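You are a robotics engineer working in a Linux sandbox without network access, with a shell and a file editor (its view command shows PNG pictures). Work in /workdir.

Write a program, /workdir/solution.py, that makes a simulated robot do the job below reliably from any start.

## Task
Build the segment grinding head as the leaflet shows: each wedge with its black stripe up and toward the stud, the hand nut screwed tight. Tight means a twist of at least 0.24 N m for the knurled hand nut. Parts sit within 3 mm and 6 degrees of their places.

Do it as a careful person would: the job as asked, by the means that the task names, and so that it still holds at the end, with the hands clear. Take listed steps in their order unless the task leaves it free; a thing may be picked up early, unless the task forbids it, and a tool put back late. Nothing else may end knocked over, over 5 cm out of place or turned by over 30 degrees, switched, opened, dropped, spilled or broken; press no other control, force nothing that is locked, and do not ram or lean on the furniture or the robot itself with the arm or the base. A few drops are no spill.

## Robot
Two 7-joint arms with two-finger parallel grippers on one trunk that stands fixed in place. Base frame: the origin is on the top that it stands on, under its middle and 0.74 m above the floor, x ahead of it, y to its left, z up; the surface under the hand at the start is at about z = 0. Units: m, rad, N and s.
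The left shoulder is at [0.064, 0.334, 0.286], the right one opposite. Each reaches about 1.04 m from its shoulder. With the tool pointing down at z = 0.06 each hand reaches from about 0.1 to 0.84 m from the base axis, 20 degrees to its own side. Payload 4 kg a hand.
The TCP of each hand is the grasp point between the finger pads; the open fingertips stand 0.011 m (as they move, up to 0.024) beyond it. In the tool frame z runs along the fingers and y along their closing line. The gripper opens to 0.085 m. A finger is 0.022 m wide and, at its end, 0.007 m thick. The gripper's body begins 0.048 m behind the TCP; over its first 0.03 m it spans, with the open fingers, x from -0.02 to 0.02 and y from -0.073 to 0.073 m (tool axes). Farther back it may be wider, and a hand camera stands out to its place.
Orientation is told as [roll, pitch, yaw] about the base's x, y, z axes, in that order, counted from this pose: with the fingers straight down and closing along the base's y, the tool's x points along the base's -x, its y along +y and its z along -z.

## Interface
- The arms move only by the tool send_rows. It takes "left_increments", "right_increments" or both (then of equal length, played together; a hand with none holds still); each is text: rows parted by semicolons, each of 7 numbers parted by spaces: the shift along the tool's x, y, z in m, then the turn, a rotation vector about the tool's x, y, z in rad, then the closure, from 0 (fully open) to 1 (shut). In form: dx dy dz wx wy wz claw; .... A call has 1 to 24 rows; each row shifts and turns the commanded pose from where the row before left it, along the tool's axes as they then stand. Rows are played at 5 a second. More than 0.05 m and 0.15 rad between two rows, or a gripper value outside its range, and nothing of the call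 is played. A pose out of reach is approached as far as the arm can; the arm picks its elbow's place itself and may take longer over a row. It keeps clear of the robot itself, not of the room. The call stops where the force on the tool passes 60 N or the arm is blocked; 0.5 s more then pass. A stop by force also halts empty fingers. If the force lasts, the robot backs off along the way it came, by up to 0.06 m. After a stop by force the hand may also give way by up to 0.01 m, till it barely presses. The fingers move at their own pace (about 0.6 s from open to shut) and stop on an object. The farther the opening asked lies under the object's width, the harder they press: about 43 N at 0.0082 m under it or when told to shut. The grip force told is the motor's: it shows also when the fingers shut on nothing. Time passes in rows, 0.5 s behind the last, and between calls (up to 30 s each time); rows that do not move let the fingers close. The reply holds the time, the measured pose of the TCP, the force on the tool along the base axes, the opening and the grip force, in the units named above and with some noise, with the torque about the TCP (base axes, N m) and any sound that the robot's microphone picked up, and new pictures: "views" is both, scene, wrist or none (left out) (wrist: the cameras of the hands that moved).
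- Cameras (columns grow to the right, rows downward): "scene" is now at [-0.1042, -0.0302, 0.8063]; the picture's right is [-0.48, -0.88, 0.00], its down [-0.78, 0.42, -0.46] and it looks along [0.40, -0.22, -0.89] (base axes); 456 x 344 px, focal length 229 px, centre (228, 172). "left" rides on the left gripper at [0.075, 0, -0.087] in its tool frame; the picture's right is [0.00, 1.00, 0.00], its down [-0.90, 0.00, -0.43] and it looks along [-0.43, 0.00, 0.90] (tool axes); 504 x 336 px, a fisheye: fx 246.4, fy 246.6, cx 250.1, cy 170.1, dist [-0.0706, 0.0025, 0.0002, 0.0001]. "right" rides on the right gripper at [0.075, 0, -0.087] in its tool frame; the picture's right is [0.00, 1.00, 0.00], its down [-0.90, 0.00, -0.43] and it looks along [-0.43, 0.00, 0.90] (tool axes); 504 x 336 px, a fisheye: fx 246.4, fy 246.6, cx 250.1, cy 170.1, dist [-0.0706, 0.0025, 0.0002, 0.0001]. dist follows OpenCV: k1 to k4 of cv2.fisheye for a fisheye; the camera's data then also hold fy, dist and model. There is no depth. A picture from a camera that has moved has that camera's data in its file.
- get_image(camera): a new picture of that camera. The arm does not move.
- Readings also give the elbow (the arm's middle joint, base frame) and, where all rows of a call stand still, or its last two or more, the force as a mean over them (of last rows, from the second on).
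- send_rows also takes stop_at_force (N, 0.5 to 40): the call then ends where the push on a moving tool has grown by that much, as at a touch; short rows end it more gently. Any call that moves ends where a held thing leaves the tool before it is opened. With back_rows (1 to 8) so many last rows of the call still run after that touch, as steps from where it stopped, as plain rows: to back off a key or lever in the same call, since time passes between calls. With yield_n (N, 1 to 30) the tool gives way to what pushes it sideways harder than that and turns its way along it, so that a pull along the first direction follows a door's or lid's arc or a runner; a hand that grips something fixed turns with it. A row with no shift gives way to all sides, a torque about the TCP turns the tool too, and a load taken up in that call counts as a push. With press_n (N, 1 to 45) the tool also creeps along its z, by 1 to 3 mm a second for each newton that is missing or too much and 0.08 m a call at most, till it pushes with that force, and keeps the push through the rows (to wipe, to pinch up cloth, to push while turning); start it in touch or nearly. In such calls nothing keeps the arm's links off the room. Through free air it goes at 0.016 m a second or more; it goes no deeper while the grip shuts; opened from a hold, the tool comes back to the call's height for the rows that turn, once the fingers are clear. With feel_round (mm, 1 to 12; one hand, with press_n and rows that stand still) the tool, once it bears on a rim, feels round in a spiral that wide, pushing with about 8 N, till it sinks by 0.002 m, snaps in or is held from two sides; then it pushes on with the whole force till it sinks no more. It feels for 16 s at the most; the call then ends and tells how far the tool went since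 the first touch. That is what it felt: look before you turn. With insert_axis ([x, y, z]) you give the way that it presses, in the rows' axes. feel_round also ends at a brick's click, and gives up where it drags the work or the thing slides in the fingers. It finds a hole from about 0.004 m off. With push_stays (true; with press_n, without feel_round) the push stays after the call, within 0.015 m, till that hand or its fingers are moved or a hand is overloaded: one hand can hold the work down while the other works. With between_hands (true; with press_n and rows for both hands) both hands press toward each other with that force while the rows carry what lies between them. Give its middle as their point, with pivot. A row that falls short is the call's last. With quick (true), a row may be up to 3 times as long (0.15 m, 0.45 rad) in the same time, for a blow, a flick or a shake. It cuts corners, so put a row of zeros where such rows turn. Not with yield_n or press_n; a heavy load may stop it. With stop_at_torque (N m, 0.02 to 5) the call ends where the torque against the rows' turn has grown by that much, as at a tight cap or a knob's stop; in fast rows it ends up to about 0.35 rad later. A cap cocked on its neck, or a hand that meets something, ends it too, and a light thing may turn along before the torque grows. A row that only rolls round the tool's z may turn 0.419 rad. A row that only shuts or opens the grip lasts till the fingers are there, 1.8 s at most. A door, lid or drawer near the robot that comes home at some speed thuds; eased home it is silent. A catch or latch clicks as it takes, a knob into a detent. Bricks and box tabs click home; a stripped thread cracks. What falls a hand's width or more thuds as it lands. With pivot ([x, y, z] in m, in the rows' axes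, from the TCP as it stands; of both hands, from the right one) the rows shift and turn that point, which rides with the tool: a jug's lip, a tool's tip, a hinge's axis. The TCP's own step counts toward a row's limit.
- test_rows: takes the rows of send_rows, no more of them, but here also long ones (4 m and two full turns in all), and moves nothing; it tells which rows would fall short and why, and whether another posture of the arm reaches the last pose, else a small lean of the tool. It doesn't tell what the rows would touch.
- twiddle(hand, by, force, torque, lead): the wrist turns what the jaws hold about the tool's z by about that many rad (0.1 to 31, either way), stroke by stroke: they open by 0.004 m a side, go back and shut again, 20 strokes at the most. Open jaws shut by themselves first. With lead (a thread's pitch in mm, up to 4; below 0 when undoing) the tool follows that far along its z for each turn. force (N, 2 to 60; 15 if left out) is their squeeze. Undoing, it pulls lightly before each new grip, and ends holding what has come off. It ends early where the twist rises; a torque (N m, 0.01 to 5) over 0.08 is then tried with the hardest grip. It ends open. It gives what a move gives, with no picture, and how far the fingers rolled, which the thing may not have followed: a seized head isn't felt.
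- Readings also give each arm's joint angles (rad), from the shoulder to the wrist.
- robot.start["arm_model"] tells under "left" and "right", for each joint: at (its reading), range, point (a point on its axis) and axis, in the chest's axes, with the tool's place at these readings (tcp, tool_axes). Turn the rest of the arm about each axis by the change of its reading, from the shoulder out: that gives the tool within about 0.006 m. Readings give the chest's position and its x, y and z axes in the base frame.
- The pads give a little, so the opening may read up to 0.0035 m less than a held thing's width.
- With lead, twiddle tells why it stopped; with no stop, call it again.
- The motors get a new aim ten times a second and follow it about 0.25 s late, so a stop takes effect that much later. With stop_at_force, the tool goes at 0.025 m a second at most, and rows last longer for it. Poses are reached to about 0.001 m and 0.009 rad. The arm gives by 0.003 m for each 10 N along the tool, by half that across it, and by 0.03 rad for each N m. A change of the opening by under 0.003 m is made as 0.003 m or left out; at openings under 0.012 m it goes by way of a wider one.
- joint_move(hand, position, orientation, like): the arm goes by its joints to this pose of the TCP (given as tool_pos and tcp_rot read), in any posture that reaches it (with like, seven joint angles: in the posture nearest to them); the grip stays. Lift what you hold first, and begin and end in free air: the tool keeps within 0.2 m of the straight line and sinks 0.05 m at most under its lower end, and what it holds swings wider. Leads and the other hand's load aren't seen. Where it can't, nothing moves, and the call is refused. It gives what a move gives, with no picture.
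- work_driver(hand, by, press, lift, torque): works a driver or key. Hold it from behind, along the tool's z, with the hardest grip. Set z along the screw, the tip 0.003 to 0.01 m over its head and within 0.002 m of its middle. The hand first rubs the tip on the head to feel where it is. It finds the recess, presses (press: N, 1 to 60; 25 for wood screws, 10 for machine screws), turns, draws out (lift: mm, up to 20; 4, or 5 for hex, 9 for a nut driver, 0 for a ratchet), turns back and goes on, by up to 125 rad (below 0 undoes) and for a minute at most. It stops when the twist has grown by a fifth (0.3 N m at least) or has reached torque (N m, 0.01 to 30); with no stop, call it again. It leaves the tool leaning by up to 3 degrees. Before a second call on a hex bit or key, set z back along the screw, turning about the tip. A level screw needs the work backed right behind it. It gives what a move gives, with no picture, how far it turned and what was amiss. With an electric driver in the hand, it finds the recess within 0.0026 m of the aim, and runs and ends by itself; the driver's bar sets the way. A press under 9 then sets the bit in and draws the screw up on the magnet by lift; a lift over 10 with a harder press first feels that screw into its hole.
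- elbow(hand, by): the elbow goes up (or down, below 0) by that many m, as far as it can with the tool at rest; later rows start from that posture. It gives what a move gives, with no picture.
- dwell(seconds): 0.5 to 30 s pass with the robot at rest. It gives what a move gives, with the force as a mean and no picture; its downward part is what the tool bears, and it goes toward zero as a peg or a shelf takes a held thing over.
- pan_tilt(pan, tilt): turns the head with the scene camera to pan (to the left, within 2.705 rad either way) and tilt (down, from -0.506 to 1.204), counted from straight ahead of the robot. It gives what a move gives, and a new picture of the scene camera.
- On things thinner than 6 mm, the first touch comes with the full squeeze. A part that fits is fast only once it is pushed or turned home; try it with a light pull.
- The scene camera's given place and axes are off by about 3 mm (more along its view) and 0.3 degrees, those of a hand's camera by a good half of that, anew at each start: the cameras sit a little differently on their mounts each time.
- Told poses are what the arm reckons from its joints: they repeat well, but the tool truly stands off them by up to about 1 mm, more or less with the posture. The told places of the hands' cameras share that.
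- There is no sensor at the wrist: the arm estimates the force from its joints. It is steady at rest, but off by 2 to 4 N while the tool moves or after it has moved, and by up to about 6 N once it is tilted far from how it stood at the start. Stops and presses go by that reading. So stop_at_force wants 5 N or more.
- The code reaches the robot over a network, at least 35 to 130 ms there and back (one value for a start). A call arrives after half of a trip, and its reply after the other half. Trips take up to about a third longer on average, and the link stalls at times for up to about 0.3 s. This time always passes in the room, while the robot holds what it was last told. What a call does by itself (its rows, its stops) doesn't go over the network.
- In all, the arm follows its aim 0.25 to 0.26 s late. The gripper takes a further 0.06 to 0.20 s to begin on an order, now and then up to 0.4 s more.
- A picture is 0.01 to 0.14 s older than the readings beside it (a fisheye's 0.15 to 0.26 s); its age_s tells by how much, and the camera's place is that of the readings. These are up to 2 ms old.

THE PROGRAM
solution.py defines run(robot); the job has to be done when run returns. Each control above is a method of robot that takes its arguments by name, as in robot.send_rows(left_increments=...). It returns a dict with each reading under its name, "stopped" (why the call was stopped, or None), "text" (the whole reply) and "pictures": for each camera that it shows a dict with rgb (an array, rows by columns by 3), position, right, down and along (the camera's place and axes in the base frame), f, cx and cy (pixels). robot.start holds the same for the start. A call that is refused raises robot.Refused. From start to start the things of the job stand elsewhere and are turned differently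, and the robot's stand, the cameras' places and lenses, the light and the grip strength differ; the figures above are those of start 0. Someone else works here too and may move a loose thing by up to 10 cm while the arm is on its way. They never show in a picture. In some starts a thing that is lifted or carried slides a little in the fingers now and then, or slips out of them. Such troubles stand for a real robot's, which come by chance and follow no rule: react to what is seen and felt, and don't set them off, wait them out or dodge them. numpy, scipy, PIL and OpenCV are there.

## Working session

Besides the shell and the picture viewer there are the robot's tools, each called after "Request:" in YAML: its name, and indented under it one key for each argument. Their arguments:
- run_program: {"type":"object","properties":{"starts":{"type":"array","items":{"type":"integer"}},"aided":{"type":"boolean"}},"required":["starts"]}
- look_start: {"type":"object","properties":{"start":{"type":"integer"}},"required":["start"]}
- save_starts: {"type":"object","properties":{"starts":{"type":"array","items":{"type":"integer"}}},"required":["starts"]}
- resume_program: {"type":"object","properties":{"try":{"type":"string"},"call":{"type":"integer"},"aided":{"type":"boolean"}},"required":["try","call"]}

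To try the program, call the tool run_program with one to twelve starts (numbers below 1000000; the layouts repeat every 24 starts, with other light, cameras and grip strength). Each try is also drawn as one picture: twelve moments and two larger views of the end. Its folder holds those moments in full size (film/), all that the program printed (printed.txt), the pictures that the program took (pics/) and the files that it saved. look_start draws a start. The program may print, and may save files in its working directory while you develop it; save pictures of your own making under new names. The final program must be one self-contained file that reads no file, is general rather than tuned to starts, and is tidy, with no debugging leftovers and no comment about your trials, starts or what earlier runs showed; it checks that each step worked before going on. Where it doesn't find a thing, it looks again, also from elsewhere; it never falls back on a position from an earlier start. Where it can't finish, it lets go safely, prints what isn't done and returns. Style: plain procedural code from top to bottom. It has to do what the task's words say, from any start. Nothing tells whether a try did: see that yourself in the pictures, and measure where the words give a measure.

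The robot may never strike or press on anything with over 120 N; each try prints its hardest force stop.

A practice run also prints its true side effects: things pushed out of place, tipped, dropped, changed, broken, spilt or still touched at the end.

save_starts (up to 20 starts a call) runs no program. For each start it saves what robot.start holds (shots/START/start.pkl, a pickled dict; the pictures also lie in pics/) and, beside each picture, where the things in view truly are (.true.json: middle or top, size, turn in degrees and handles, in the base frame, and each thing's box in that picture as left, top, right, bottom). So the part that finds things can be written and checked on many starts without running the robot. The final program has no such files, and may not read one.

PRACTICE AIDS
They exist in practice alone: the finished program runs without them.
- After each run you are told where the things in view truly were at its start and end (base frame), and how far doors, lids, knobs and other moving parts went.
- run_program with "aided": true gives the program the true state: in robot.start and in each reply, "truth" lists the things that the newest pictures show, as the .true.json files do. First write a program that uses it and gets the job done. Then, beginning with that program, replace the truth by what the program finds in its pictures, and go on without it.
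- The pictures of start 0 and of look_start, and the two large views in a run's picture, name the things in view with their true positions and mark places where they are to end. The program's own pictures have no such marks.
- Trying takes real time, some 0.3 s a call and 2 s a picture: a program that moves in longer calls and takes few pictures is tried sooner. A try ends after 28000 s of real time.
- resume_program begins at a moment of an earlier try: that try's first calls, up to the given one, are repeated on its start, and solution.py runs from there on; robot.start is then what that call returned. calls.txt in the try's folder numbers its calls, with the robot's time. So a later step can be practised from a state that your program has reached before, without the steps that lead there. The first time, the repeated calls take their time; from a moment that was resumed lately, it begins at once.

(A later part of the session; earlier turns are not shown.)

```bash
cd /workdir; cat src/c_see.py src/d_shape.py
```

```text
# ---------------------------------------------------------------- pictures

HALF_PIXEL = 0.6


def grey_of(rgb):
    """The colour that grey things have in a picture."""
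    pixels = rgb[::3, ::3].reshape(-1, 3).astype(float)
    pixels = pixels[(pixels.sum(1) > 180) & (pixels.max(1) < 245)]
    shares = pixels / pixels.mean(1, keepdims=True)
    grey = np.median(shares, 0)
    for _ in range(3):
        off = np.abs(shares - grey).sum(1)
        grey = np.median(shares[off <= np.quantile(off, 0.5)], 0)
    return grey


def pixel_rays(raw):
    rows, columns = np.indices(raw["rgb"].shape[:2])
    x, y = (columns + HALF_PIXEL - raw["cx"]) / raw["f"], (rows + HALF_PIXEL - raw["cy"]) / raw.get("fy", raw["f"])
    radius = np.hypot(x, y) + 1e-9
    angle = np.arctan(radius)
    if raw.get("model") == "fisheye":
        for _ in range(12):
            angle = radius / np.polyval([*raw["dist"][::-1], 1], angle ** 2)
    return np.stack([x / radius * np.sin(angle), y / radius * np.sin(angle), np.cos(angle)], -1)


def sort_colours(rgb):
    """Masks of the pixels that could show each material."""
    log = np.log(rgb + 4)
    red, yellow, light = log[..., 0] - log[..., 1], log[..., 1] - log[..., 2], log.mean(-1)
    brighter, wider = (light - np.log(cv2.medianBlur(np.clip(rgb, 0, 255).astype(np.uint8), size) + 4.0).mean(-1) for size in (61, 121))
    lit = rgb.max(-1) > 22
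    plain = (np.abs(red) < 0.11) & (np.abs(yellow) < 0.22)
    cream = plain & (yellow > 0.9 * red) & (yellow + 0.15 * np.maximum(brighter, -0.1) > 0.06)
    return {"pink": lit & (red > 0.15) & (np.abs(yellow) < 0.5 * red),
            "wood": lit & (red > 0.11) & (yellow > 0.7 * red) & (yellow < 2.1 * red),
            "brass": lit & (yellow > 0.22) & (yellow > 2.0 * red) & (red > -0.12),
            "blue": lit & (red < -0.18) & (yellow < -0.1),
            "cream": ndimage.binary_fill_holes(ndimage.binary_opening(cream, np.ones((3, 3)))),
            "black": (np.abs(red) < 0.2) & (np.abs(yellow) < 0.22) & (np.minimum(brighter, wider) < -0.25),
            "grey": plain}


def develop(camera, raw):
    """A picture with its colours balanced and sorted, and with where the robot stood."""
    if camera not in CAMERAS:
        CAMERAS[camera] = {"greys": [], "mount": np.eye(4), "rays": pixel_rays(raw)}
    lens = CAMERAS[camera]
    if len(lens["greys"]) < 5:
        lens["greys"].append(grey_of(raw["rgb"]))
    rgb = (raw["rgb"] / np.median(lens["greys"], 0)).astype(np.float32)
    soft = cv2.GaussianBlur(rgb, (0, 0), 0.7)
    axes = np.stack([raw["right"], raw["down"], raw["along"]], 1)
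    view = {"camera": camera, "told": pose(raw["position"], Rotation.from_matrix(axes).as_matrix()), "rgb": soft,
            "colours": sort_colours(soft),
            "focal": np.array([raw["f"], raw.get("fy", raw["f"])]), "centre": np.array([raw["cx"], raw["cy"]]) - HALF_PIXEL,
            "dist": raw["dist"] if raw.get("model") == "fisheye" else None,
            "arms": [s for hand in HANDS for s in arm_solids(hand)[:2 if hand == camera else 4]],
            "clear": np.ones(soft.shape[:2], bool)}
    if camera in HANDS:
        view["tool"] = tool(camera)
        view["clear"] = (lens["rays"][..., 2] > 0.56) & ~finger_mask(view, width(camera))
    return view


def camera_pose(view):
    return view["told"] @ CAMERAS[view["camera"]]["mount"]


def project(view, points, camera=None):
    camera = camera_pose(view) if camera is None else camera
    local = (points - camera[:3, 3]) @ camera[:3, :3]
    radius = np.hypot(local[..., 0], local[..., 1]) + 1e-12
    angle = np.arctan2(radius, local[..., 2])
    if view["dist"] is None:
        out = np.tan(np.minimum(angle, 1.5))
    else:
        out = angle * np.polyval([*view["dist"][::-1], 1], np.minimum(angle, 1.5) ** 2)
    return view["centre"] + view["focal"] * local[..., :2] * (out / radius)[..., None]


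def sample(image, pixels, smooth=cv2.INTER_LINEAR):
    """An image's values at any array of pixel positions; zero outside it."""
    flat = pixels.reshape(-1, 2).astype(np.float32)
    padded = np.resize(flat, (-(-len(flat) // 1000), 1000, 2))
    values = cv2.remap(image.astype(np.float32, copy=False), padded, None, smooth)
    return values.reshape((-1,) + image.shape[2:])[:len(flat)].reshape(pixels.shape[:-1] + image.shape[2:])


def paint(mask, pixels, value=1):
    hull = cv2.convexHull(np.clip(pixels * 16, -1e5, 1e5).round().astype(np.int32))
    cv2.fillConvexPoly(mask, hull, value, cv2.LINE_8, 4)


def finger_mask(view, opening):
    """The pixels that a hand's own gripper covers."""
    mask = np.zeros(view["rgb"].shape[:2], np.uint8)
    side, tip = opening / 2, tip_length(opening)
    finger = [grid([-0.012, 0.012], [side - 0.0005, side + 0.009], [tip + 0.001, tip - 0.02, tip - 0.04]),
              np.vstack([grid([-0.015, 0.015], [side, side + 0.014], [tip - 0.005]) * [0.5, 1, 1],
                         grid([-0.015, 0.015], [side - 0.001, side + 0.016], [tip - 0.038])]),
              np.vstack([grid([-0.021, 0.021], [side - 0.001, side + 0.018], [tip - 0.04]),
                         grid([-0.021, 0.021], [side + 0.036], [tip - 0.047]),
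                         grid([-0.021, 0.021], [0.005, 0.04, 0.075], [-0.085])]),
              grid([-0.021, 0.021], [0, 0.015, 0.03], [-0.046, -0.09])]
    for corners in finger:
        for mirror in ([1, 1, 1], [1, -1, 1]):
            paint(mask, project(view, carry(view["tool"], corners * mirror)))
    return cv2.dilate(mask, np.ones((5, 5), np.uint8)) > 0


def free_range(origin, rays, solids):
    """How far each ray runs before it meets one of the solids."""
    ranges = np.full(rays.shape[:-1], 9.0)
    for solid in solids:
        centre, size = solid[0][:3, 3] - origin, norm(solid[1] + [solid[2], solid[2], 0])
        toward_it = rays @ centre > (np.sqrt(centre @ centre - size ** 2) if norm(centre) > size else -9)
        if toward_it.any():
            ranges[toward_it] = np.minimum(ranges[toward_it], ray_range(solid, origin, rays[toward_it]))
    return ranges


def unhidden(view, points, solids, slack=0.003):
    """Which points lie in the picture with none of the solids in front of them."""
    origin = camera_pose(view)[:3, 3]
    ranges = norm(points - origin)
    seen = sample(view["clear"], project(view, points)) > 0.99
    return seen & (free_range(origin, (points - origin) / ranges[..., None], solids) > ranges - slack)


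def snap(camera):
    """A new picture, taken with the arm at rest."""
    if camera in HANDS:
        rest(camera)
    return develop(camera, LINK["robot"].get_image(camera=camera)["pictures"][camera])


def view_poses(target, ranges):
    """Tool poses that show a point in the free part of the hand's picture, and their lines of sight."""
    leans = np.vstack([[0, 0, 0]] + [lean * turn(2, np.arange(8) * np.pi / 4)[:, 0] for lean in (0.22, 0.45, 0.75)])
    R = (spin(leans)[:, None] @ turn(2, np.arange(18) * np.pi / 9) @ DOWN).reshape(-1, 3, 3)
    sight = R @ [-np.sin(0.22), 0, np.cos(0.22)]
    poses = np.concatenate([pose(target - far * sight - R @ LENS, R) for far in ranges])
    return poses, np.tile(sight, (len(ranges), 1))


def look_at(hand, target, ranges, sight=-UP, side=None, gap=0.03, leave_out=(), limit=np.inf):
    """Takes a picture of a point, along about that line of sight. None if the hand can't."""
    take_turn(hand)
    ARMS[hand]["opening"] = OPEN
    poses, sights = view_poses(target, ranges)
    costs = 3 * np.arccos(np.clip(sights @ sight, -1, 1)) + np.repeat(0.3 * np.arange(len(ranges)), len(poses) // len(ranges))
    if side is not None:
        costs += 1.5 * np.arccos(np.clip(poses[:, :3, 0] @ side, -1, 1))
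    way = target - sights[:, None] * np.linspace(0.035, min(ranges), 14)[:, None]
    costs += 2.0 * (clearance(way, 0.0, obstacles(hand, leave_out)) < 0.008)
    return snap(hand) if go_to_best(hand, poses, costs, gap, limit) else None


def hands_for(point, hands=None):
    """The working hands, or the given ones; the one that gets to a point more easily first."""
    def awkward(hand):
        return abs(norm(point[:2] - ARMS[hand]["shoulder"][:2]) - 0.36) - 0.1 * (hand == LINK.get("busy"))
    return sorted(hands or WORLD["hands"], key=awkward)


# ---------------------------------------------------------------- the shapes of things

def ring(radius, z, count=24, centre=(0, 0)):
    """The corners of a level polygon whose sides touch a circle."""
    return [*centre, z] + radius / np.cos(np.pi / count) * turn(2, np.arange(count) * 2 * np.pi / count)[:, :, 0]


def drum(radius, low, high, count=24, chamfer=0.0008):
    return np.vstack([ring(radius - chamfer, low, count), ring(radius, low + chamfer, count),
                      ring(radius, high - chamfer, count), ring(radius - chamfer, high, count)])


def block(size):
    return grid(*[[-1, 1]] * 3) * size / 2


def chamfered(corners, chamfer):
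    return np.vstack([corners - np.sign(corners) * chamfer * (1 - axis) for axis in np.eye(3)])


def edge_points(a, b, normal, beside, spacing):
    """Rows of point, tangent and the normals of the two faces that meet along the edge from a to b."""
    count = int(norm(b - a) / spacing) + 1
    points = a + (b - a) * (np.arange(count)[:, None] + 0.8) / (count + 0.6)
    return np.c_[points, np.tile(np.r_[(b - a) / norm(b - a), normal, beside], (count, 1))]


def shape(pieces, marks=(), spacing=0.004):
    """The edges of convex pieces, and of closed outlines (corners, face's normal) that lie on them."""
    edges = []
    for corners in pieces:
        hull = ConvexHull(corners)
        for i, j in np.ndindex(hull.neighbors.shape):
            k = hull.neighbors[i, j]
            if k > i and hull.equations[i, :3] @ hull.equations[k, :3] < 0.9999:
                a, b = corners[np.delete(hull.simplices[i], j)]
                if norm(b - a) > 0.0012:
                    edges.append(edge_points(a, b, hull.equations[i, :3], hull.equations[k, :3], spacing))
    for corners, normal in marks:
        edges += [edge_points(a, b, normal, normal, spacing) for a, b in zip(corners, np.roll(corners, -1, 0))]
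    return np.vstack(edges)


def head_edges():
    """The rims of the head, its pockets and its holes."""
    half = np.array([[SLOT_INNER, WEDGE_SLOT], [SLOT_MIDDLE, WEDGE_SLOT], [SLOT_MIDDLE, SEGMENT_SLOT], [SLOT_OUTER, SEGMENT_SLOT]])
    pocket = np.c_[np.vstack([half * [1, -1], half[::-1]]), np.full(8, HEAD_TOP)]
    rims = [pocket @ R.T for R in POCKETS] + [ring(HEAD_RADIUS, HEAD_TOP, 96)]
    rims += [ring(HOLE_RADIUS, HEAD_TOP, 10, (0, y)) for y in (-HOLE_PITCH, HOLE_PITCH)]
    return shape([], [(rim, UP) for rim in rims], 0.005)


def describe(colour, pieces, solids, downs, marks=(), twins=(), spacing=0.004):
    """A kind of thing. It can rest with any of downs pointing down; moved by a twin, it looks nearly the same."""
    edges, corners = shape(pieces, marks, spacing), np.vstack(pieces)
    outline = np.vstack([corners, shape(pieces, [], spacing)[:, :3]])
    skin = [0]
    while len(skin) < 28:
        skin.append(norm(outline[:, None] - outline[skin]).min(1).argmax())
    return {"colour": colour, "edges": edges, "corners": corners, "skin": outline[skin], "solids": solids,
            "size": np.ptp(corners, axis=0), "twins": [np.eye(4), *twins],
            "rests": np.array([spin(lean_of(-np.array(down, float))).T for down in downs])}


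def describe_kinds():
    here, X, Y = np.eye(4), np.array([1, 0, 0]), np.array([0, 1, 0])
    flips = pose(R=np.array([turn(axis, np.pi) for axis in range(3)]))
    past_stripe = [flip @ pose([-0.0035, 0, 0]) for flip in (here, *flips)]
    foot = 0.04 * np.tan(WEDGE_SLOPE) - WEDGE_HALF
    wedge = np.vstack([grid([-WEDGE_HALF, WEDGE_HALF], [-0.015, 0.015], [0.02]), grid([foot, WEDGE_HALF], [-0.015, 0.015], [-0.02])])
    stripe = grid([-0.0072, -0.0028], [-0.013, 0.013], [0.02])[[0, 1, 3, 2]]
    holes = [ring(0.006, PLATE - 0.013, 10, (x, 0)) for x in (-HOLE_PITCH, HOLE_PITCH)] + [ring(0.0065, 0.013, 12)]
    kinds = {
        "pin": describe("grey", [np.vstack([ring(0.0046, z, 20) for z in (-0.0223, 0.0223)])], [cylinder(here, 0.005, 0.045)],
                        [-UP, X], spacing=0.007),
        "sleeve": describe("cream", [drum(0.014, -0.0065, 0.0065)], [cylinder(here, 0.014, 0.013)], [-UP, X],
                           [(ring(0.0065, z * 0.0065, 12), z * UP) for z in (1, -1)]),
        "wedge": describe("brass", [chamfered(wedge, 0.0006)], [box(here, [2 * WEDGE_HALF, 0.03, 0.04])],
                          [-UP, UP, X, Y, -Y, [-np.cos(WEDGE_SLOPE), 0, -np.sin(WEDGE_SLOPE)]], [(stripe, UP)],
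                          [*flips, *past_stripe], 0.003),
        "disc": describe("blue", [drum(0.0575, -0.013, PLATE - 0.013, 48), drum(BOSS, PLATE - 0.014, 0.013)],
                         [cylinder(pose([0, 0, PLATE / 2 - 0.013]), 0.0575, PLATE), cylinder(here, BOSS, 0.026)],
                         [-UP, UP], [(hole, UP) for hole in holes], pose(R=turn(2, np.arange(1, 12) * np.pi / 12))),
        "segment": describe("pink", [chamfered(block([0.018, 0.05, 0.085]), 0.0008)], [box(here, [0.018, 0.05, 0.085])], [-UP, X, Y]),
        "nut": describe("black", [drum(0.018, -0.0045, 0.01), drum(0.011, -0.01, -0.004)],
                        [cylinder(pose([0, 0, 0.0028]), 0.018, 0.0145), cylinder(here, 0.011, 0.02)], [-UP, UP, X],
                        [(ring(0.006, -0.01, 12), -UP)], shifted(flips[:1], 0.0055 * UP))}
    for kind, size in (("wedge rack", [0.244, 0.112, 0.018]), ("segment rack", [0.242, 0.081, 0.018])):
        kinds[kind] = describe("wood", [block(size)], [box(here, size)], [-UP], spacing=0.008)
    return kinds


POCKETS = turn(2, np.pi / 2 + np.arange(6) * np.pi / 3)
HEAD_EDGES = head_edges()
KINDS = describe_kinds()
ROUND = ("pin", "sleeve", "disc", "nut")
DARK_MARKS = {"wedge": grid([-0.0048, 0.0035], [-0.009, -0.003, 0.003, 0.009], [0.02]),
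              "nut": np.vstack([ring(0.002, -0.01, 4), ring(0.006, -0.01, 4)])}
COLOURFUL = ("wedge", "disc", "segment")


def solids_of(kind, T):
    return [(T @ place, half, radius) for place, half, radius in KINDS[kind]["solids"]]


# ---------------------------------------------------------------- fitting shapes to pictures

def edge_offsets(view, pixels, normals, reach, least=3.0):
    """Along each normal: how far off the nearest strong change of colour lies, and whether there is one."""
    steps = np.arange(-reach - 0.75, reach + 0.8, 0.25)
    profile = sample(view["rgb"], pixels[:, None] + steps[:, None] * normals[:, None], cv2.INTER_CUBIC)
    slope = norm(profile[:, 4:] - profile[:, :-4]) / np.sqrt(3)
    steps = steps[2:-2]
    before, peak, after = slope[:, :-2], slope[:, 1:-1], slope[:, 2:]
    merit = np.where((peak >= before) & (peak > after) & (peak > least), np.sqrt(peak), 0)
    merit *= np.exp(-0.5 * (steps[1:-1] / reach) ** 2)
    i, k = np.arange(len(pixels)), merit.argmax(1)
    bend = np.minimum(before[i, k] - 2 * peak[i, k] + after[i, k], -1e-6)
    return steps[k + 1] + np.clip(0.125 * (before[i, k] - after[i, k]) / bend, -0.25, 0.25), merit[i, k] > 0


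def picture_normals(view, points, tangents, camera):
    pixels = project(view, points, camera)
    along = project(view, points + 1e-4 * tangents, camera) - pixels
    along /= norm(along)[:, None] + 1e-12
    return pixels, np.c_[along[:, 1], -along[:, 0]]


def shown_edges(view, edges, T, solids):
    """The edges of a shape at T that a picture should show."""
    sight = carry(inverse(T), camera_pose(view)[None, :3, 3]) - edges[:, :3]
    sight /= norm(sight)[:, None]
    a, b = (edges[:, 6:9] * sight).sum(1), (edges[:, 9:] * sight).sum(1)
    bend = (edges[:, 6:9] * edges[:, 9:]).sum(1)
    outline, inner = edges[a * b < 0], edges[(np.minimum(a, b) > 0.12) & ((bend < 0.85) | (bend > 0.9999))]
    if len(outline) and len(inner):
        apart = cKDTree(project(view, carry(T, outline[:, :3]))).query(project(view, carry(T, inner[:, :3])))[0]
        inner = inner[apart > 2.2]
    edges = np.vstack([outline, inner])
    return edges[unhidden(view, carry(T, edges[:, :3]), solids)] if len(edges) else edges


def nudged(T, x):
    """A pose shifted and turned along its own axes."""
    return T @ pose(x[:3], spin(x[3:6]))


def refine(views, shown, placing, count, prior, reaches):
    """Finds the count numbers x for which placing(x, view), a shape's and a camera's pose, best explains the edges.

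    prior(x) tells in standard deviations how far x is from what is known otherwise.
    Also gives, for each view, how well each edge point is met (0 to 1).
    """
    def misses(x):
        seen = [project(view, carry(T, points), camera) for view, points, _, _ in matches for T, camera in [placing(x, view)]]
        return np.concatenate([((p - target) * normals).sum(1) for p, (_, _, target, normals) in zip(seen, matches)] + [prior(x)])

    x = np.zeros(count)
    for reach in reaches:
        matches, found = [], []
        for view, edges in zip(views, shown):
            T, camera = placing(x, view)
            pixels, normals = picture_normals(view, carry(T, edges[:, :3]), edges[:, 3:6] @ T[:3, :3].T, camera)
            offsets, there = edge_offsets(view, pixels, normals, reach)
            matches.append((view, edges[:, :3], pixels + offsets[:, None] * normals, normals))
            found.append(there)
        found = np.concatenate(found)
        miss = misses(x)
        slopes = np.stack([misses(x + step) - miss for step in 1e-5 * np.eye(count)], 1) / 1e-5
        step, weights = np.zeros(count), np.ones(len(miss))
        for _ in range(4):
            weights[:len(found)] = found / (1 + ((miss + slopes @ step)[:len(found)] / (0.25 * reach)) ** 2)
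            step = -np.linalg.solve((slopes.T * weights) @ slopes + np.eye(count), (slopes.T * weights) @ miss)
        x = x + step
    met = found * np.exp(-((miss + slopes @ step)[:len(found)] / 0.8) ** 2)
    return x, np.split(met, np.cumsum([len(edges) for edges in shown])[:-1])


def fit_shape(views, edges, T, prior, reaches, solids=()):
    """The pose near T at which a shape meets the pictures' edges, and how well it does (0 to 1)."""
    shown = [(view, shown_edges(view, edges, T, [*view["arms"], *solids])) for view in views]
    shown = [pair for pair in shown if len(pair[1]) > 5]
    if not shown:
        return T, 0.0
    x, met = refine(*zip(*shown), lambda x, view: (nudged(T, x), camera_pose(view)), 6, lambda x: prior(nudged(T, x)), reaches)
    return nudged(T, x), np.concatenate(met).mean()


def near(T, spread, axes=np.eye(3)):
    """A prior: the pose lies within about these spreads of T, along and about the axes."""
    def prior(found):
        R = found[:3, :3] @ T[:3, :3].T
        turned = np.array([R[2, 1] - R[1, 2], R[0, 2] - R[2, 0], R[1, 0] - R[0, 1]]) / 2
        return np.r_[(found[:3, 3] - T[:3, 3]) @ axes, turned @ axes] / spread
    return prior


# ---------------------------------------------------------------- finding the head

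def top_map(view, image, frame, half, cell, height):
    """An image as it lies on a level plane; rows run along the frame's x, columns along its y."""
    x, y = (np.arange(-round(h / cell), round(h / cell) + 1) * cell for h in half)
    points = carry(frame, grid(x, y, [height]))
    return sample(image, project(view, points).reshape(len(x), len(y), 2))


def guess_benches(views):
    """Bench frames that would put the two wooden racks where the pictures show wood."""
    middle, cell, half = pose([0.3, 0, 0]), 0.01, (0.7, 1.2)
    wood = np.max([top_map(v, v["colours"]["wood"] & v["clear"], middle, half, cell, 0.015) for v in views], 0)
    wood = cv2.GaussianBlur(wood, (0, 0), 2)
    guesses = []
    for yaw in np.radians(np.arange(-80, 81, 4)):
        local = grid(*[np.arange(-35, 36) * cell] * 2, [0]) @ turn(2, yaw)
        racks = (np.abs(local[:, 0]) < 0.125) & (np.abs(np.abs(local[:, 1]) - 0.205) < 0.045)
        score = cv2.filter2D(wood, -1, (racks / racks.sum()).reshape(71, 71), borderType=cv2.BORDER_CONSTANT)
        for i, j in np.argwhere((score == ndimage.maximum_filter(score, 21)) & (score > 0.08)):
            guesses.append((score[i, j], middle @ pose([i * cell - half[0], j * cell - half[1], 0], turn(2, yaw))))
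    kept = []
    for _, bench in sorted(guesses, key=lambda guess: -guess[0]):
        if all(difference(bench, known)[0] > 0.12 for known in kept):
            kept.append(bench)
    return kept


def match_head(view, bench):
    """The frame near bench at which the head's rims best meet the picture's edges, and how well (0 to 1)."""
    cell, half = 0.001, 0.2
    grey = top_map(view, np.log(view["rgb"].mean(-1) + 20), bench, (half, half), cell, HEAD_TOP)
    slope = cv2.Sobel(grey, cv2.CV_32F, 0, 1) + 1j * cv2.Sobel(grey, cv2.CV_32F, 1, 0)
    field = slope ** 2 / (np.abs(slope) ** 2 + 0.1 ** 2)
    points, tangents = HEAD_EDGES[:, :3], HEAD_EDGES[:, 3:6]
    best = (-1, bench)
    for yaw in np.radians(np.arange(-29, 30, 2)):
        R = turn(2, yaw)
        cells, along = np.round(points @ R.T / cell).astype(int) + 100, tangents @ R.T
        stamp = np.zeros((201, 201), complex)
        stamp[cells[:, 0], cells[:, 1]] = -(along[:, 0] + 1j * along[:, 1]) ** 2 / len(points)
        score = sum(cv2.matchTemplate(part(field).astype(np.float32), part(stamp).astype(np.float32), cv2.TM_CCORR)
                    for part in (np.real, np.imag))
        i, j = np.unravel_index(score.argmax(), score.shape)
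        if score[i, j] > best[0]:
            best = (score[i, j], bench @ pose([(i + 100) * cell - half, (j + 100) * cell - half, 0], R))
    return best[1], best[0]


def find_leaflet(views):
    """Finds where the leaflet's foot stands: there its outline has paper on the inside and none on the outside."""
    def outline(margin):
        half = LEAFLET_WIDTH / 2 + margin
        return carry(EASEL, np.vstack([grid([0], [-half, half], np.linspace(0.02, 0.2, 12)), grid([0], np.linspace(-0.2, 0.2, 12), [-margin])]))

    feet = grid(np.arange(0.14, 0.24, 0.006), np.arange(-0.2, 0.2, 0.004), [0])
    points = carry(WORLD["bench"] @ pose(feet), np.vstack([outline(-0.006), outline(0.006)]))
    total, weight = 0, 10
    for view in views:
        inside, outside = np.split(sample(np.log(view["rgb"][..., 0] + 20), project(view, points)), 2, 1)
        seen = np.logical_and(*np.split(unhidden(view, points, view["arms"] + trunk_solids()), 2, 1))
        total, weight = total + (seen * np.clip(inside - outside, -0.3, 0.3)).sum(1), weight + seen.sum(1)
    WORLD["leaflet"] = feet[np.argmax(total / weight)]


def calibrate(hand):
    """Pictures the head from all round, to learn its place and how the hand's camera sits on its mount."""
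    views = []
    for k in range(4):
        middle = WORLD["bench"][:3, 3] + HEAD_TOP * UP
        side = turn(2, polar(hand, pose(middle))[0] + (k - 1.5) * np.pi / 2)[:, 0]
        view = look_at(hand, middle, [0.31, 0.36] if k % 2 == 0 else [0.21, 0.25, 0.3], side=side, limit=4)
        if view is None:
            continue
        if not views:
            bench, score = match_head(view, WORLD["bench"])
            if score < 0.3:
                continue
            WORLD["bench"] = bench
        views.append(view)
    if len(views) < 2:
        return False
    bench = WORLD["bench"]
    spread = np.array([0.02, 0.02, 1e-5, 1e-5, 1e-5, 0.1, 6e-4, 6e-4, 8e-4, 5e-4, 5e-4, 5e-4])
    shown = [shown_edges(view, HEAD_EDGES, bench, []) for view in views]
    x, met = refine(views, shown, lambda x, view: (nudged(bench, x), nudged(view["told"], x[6:])), 12,
                    lambda x: x / spread, [5, 4, 3, 3, 2, 2, 1.5])
    if np.concatenate(met).mean() < 0.35:
        return False
    WORLD["bench"], CAMERAS[hand]["mount"] = nudged(bench, x), nudged(np.eye(4), x[6:])
    WORLD["views"] += views
    return True


def find_head(views):
    """Finds the head, turning the scene camera if need be, and calibrates the hands that can reach it."""
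    for pan in (None, -0.7, 0.0, 0.7):
        if pan is not None:
            LINK["now"] = LINK["robot"].pan_tilt(pan=pan, tilt=1.0)
            views = [snap("scene")] + views
        matches = [match_head(views[0], bench) for bench in guess_benches(views)[:3]]
        for bench, score in sorted(matches, key=lambda match: -match[1]):
            if score > 0.25:
                WORLD["bench"] = bench
                find_leaflet(views)
                hands = [hand for hand in HANDS if norm(bench[:2, 3] - ARMS[hand]["shoulder"][:2]) < 0.65]
                WORLD["hands"] = [hand for hand in hands if calibrate(hand)]
                if WORLD["hands"]:
                    return True
    return False
```

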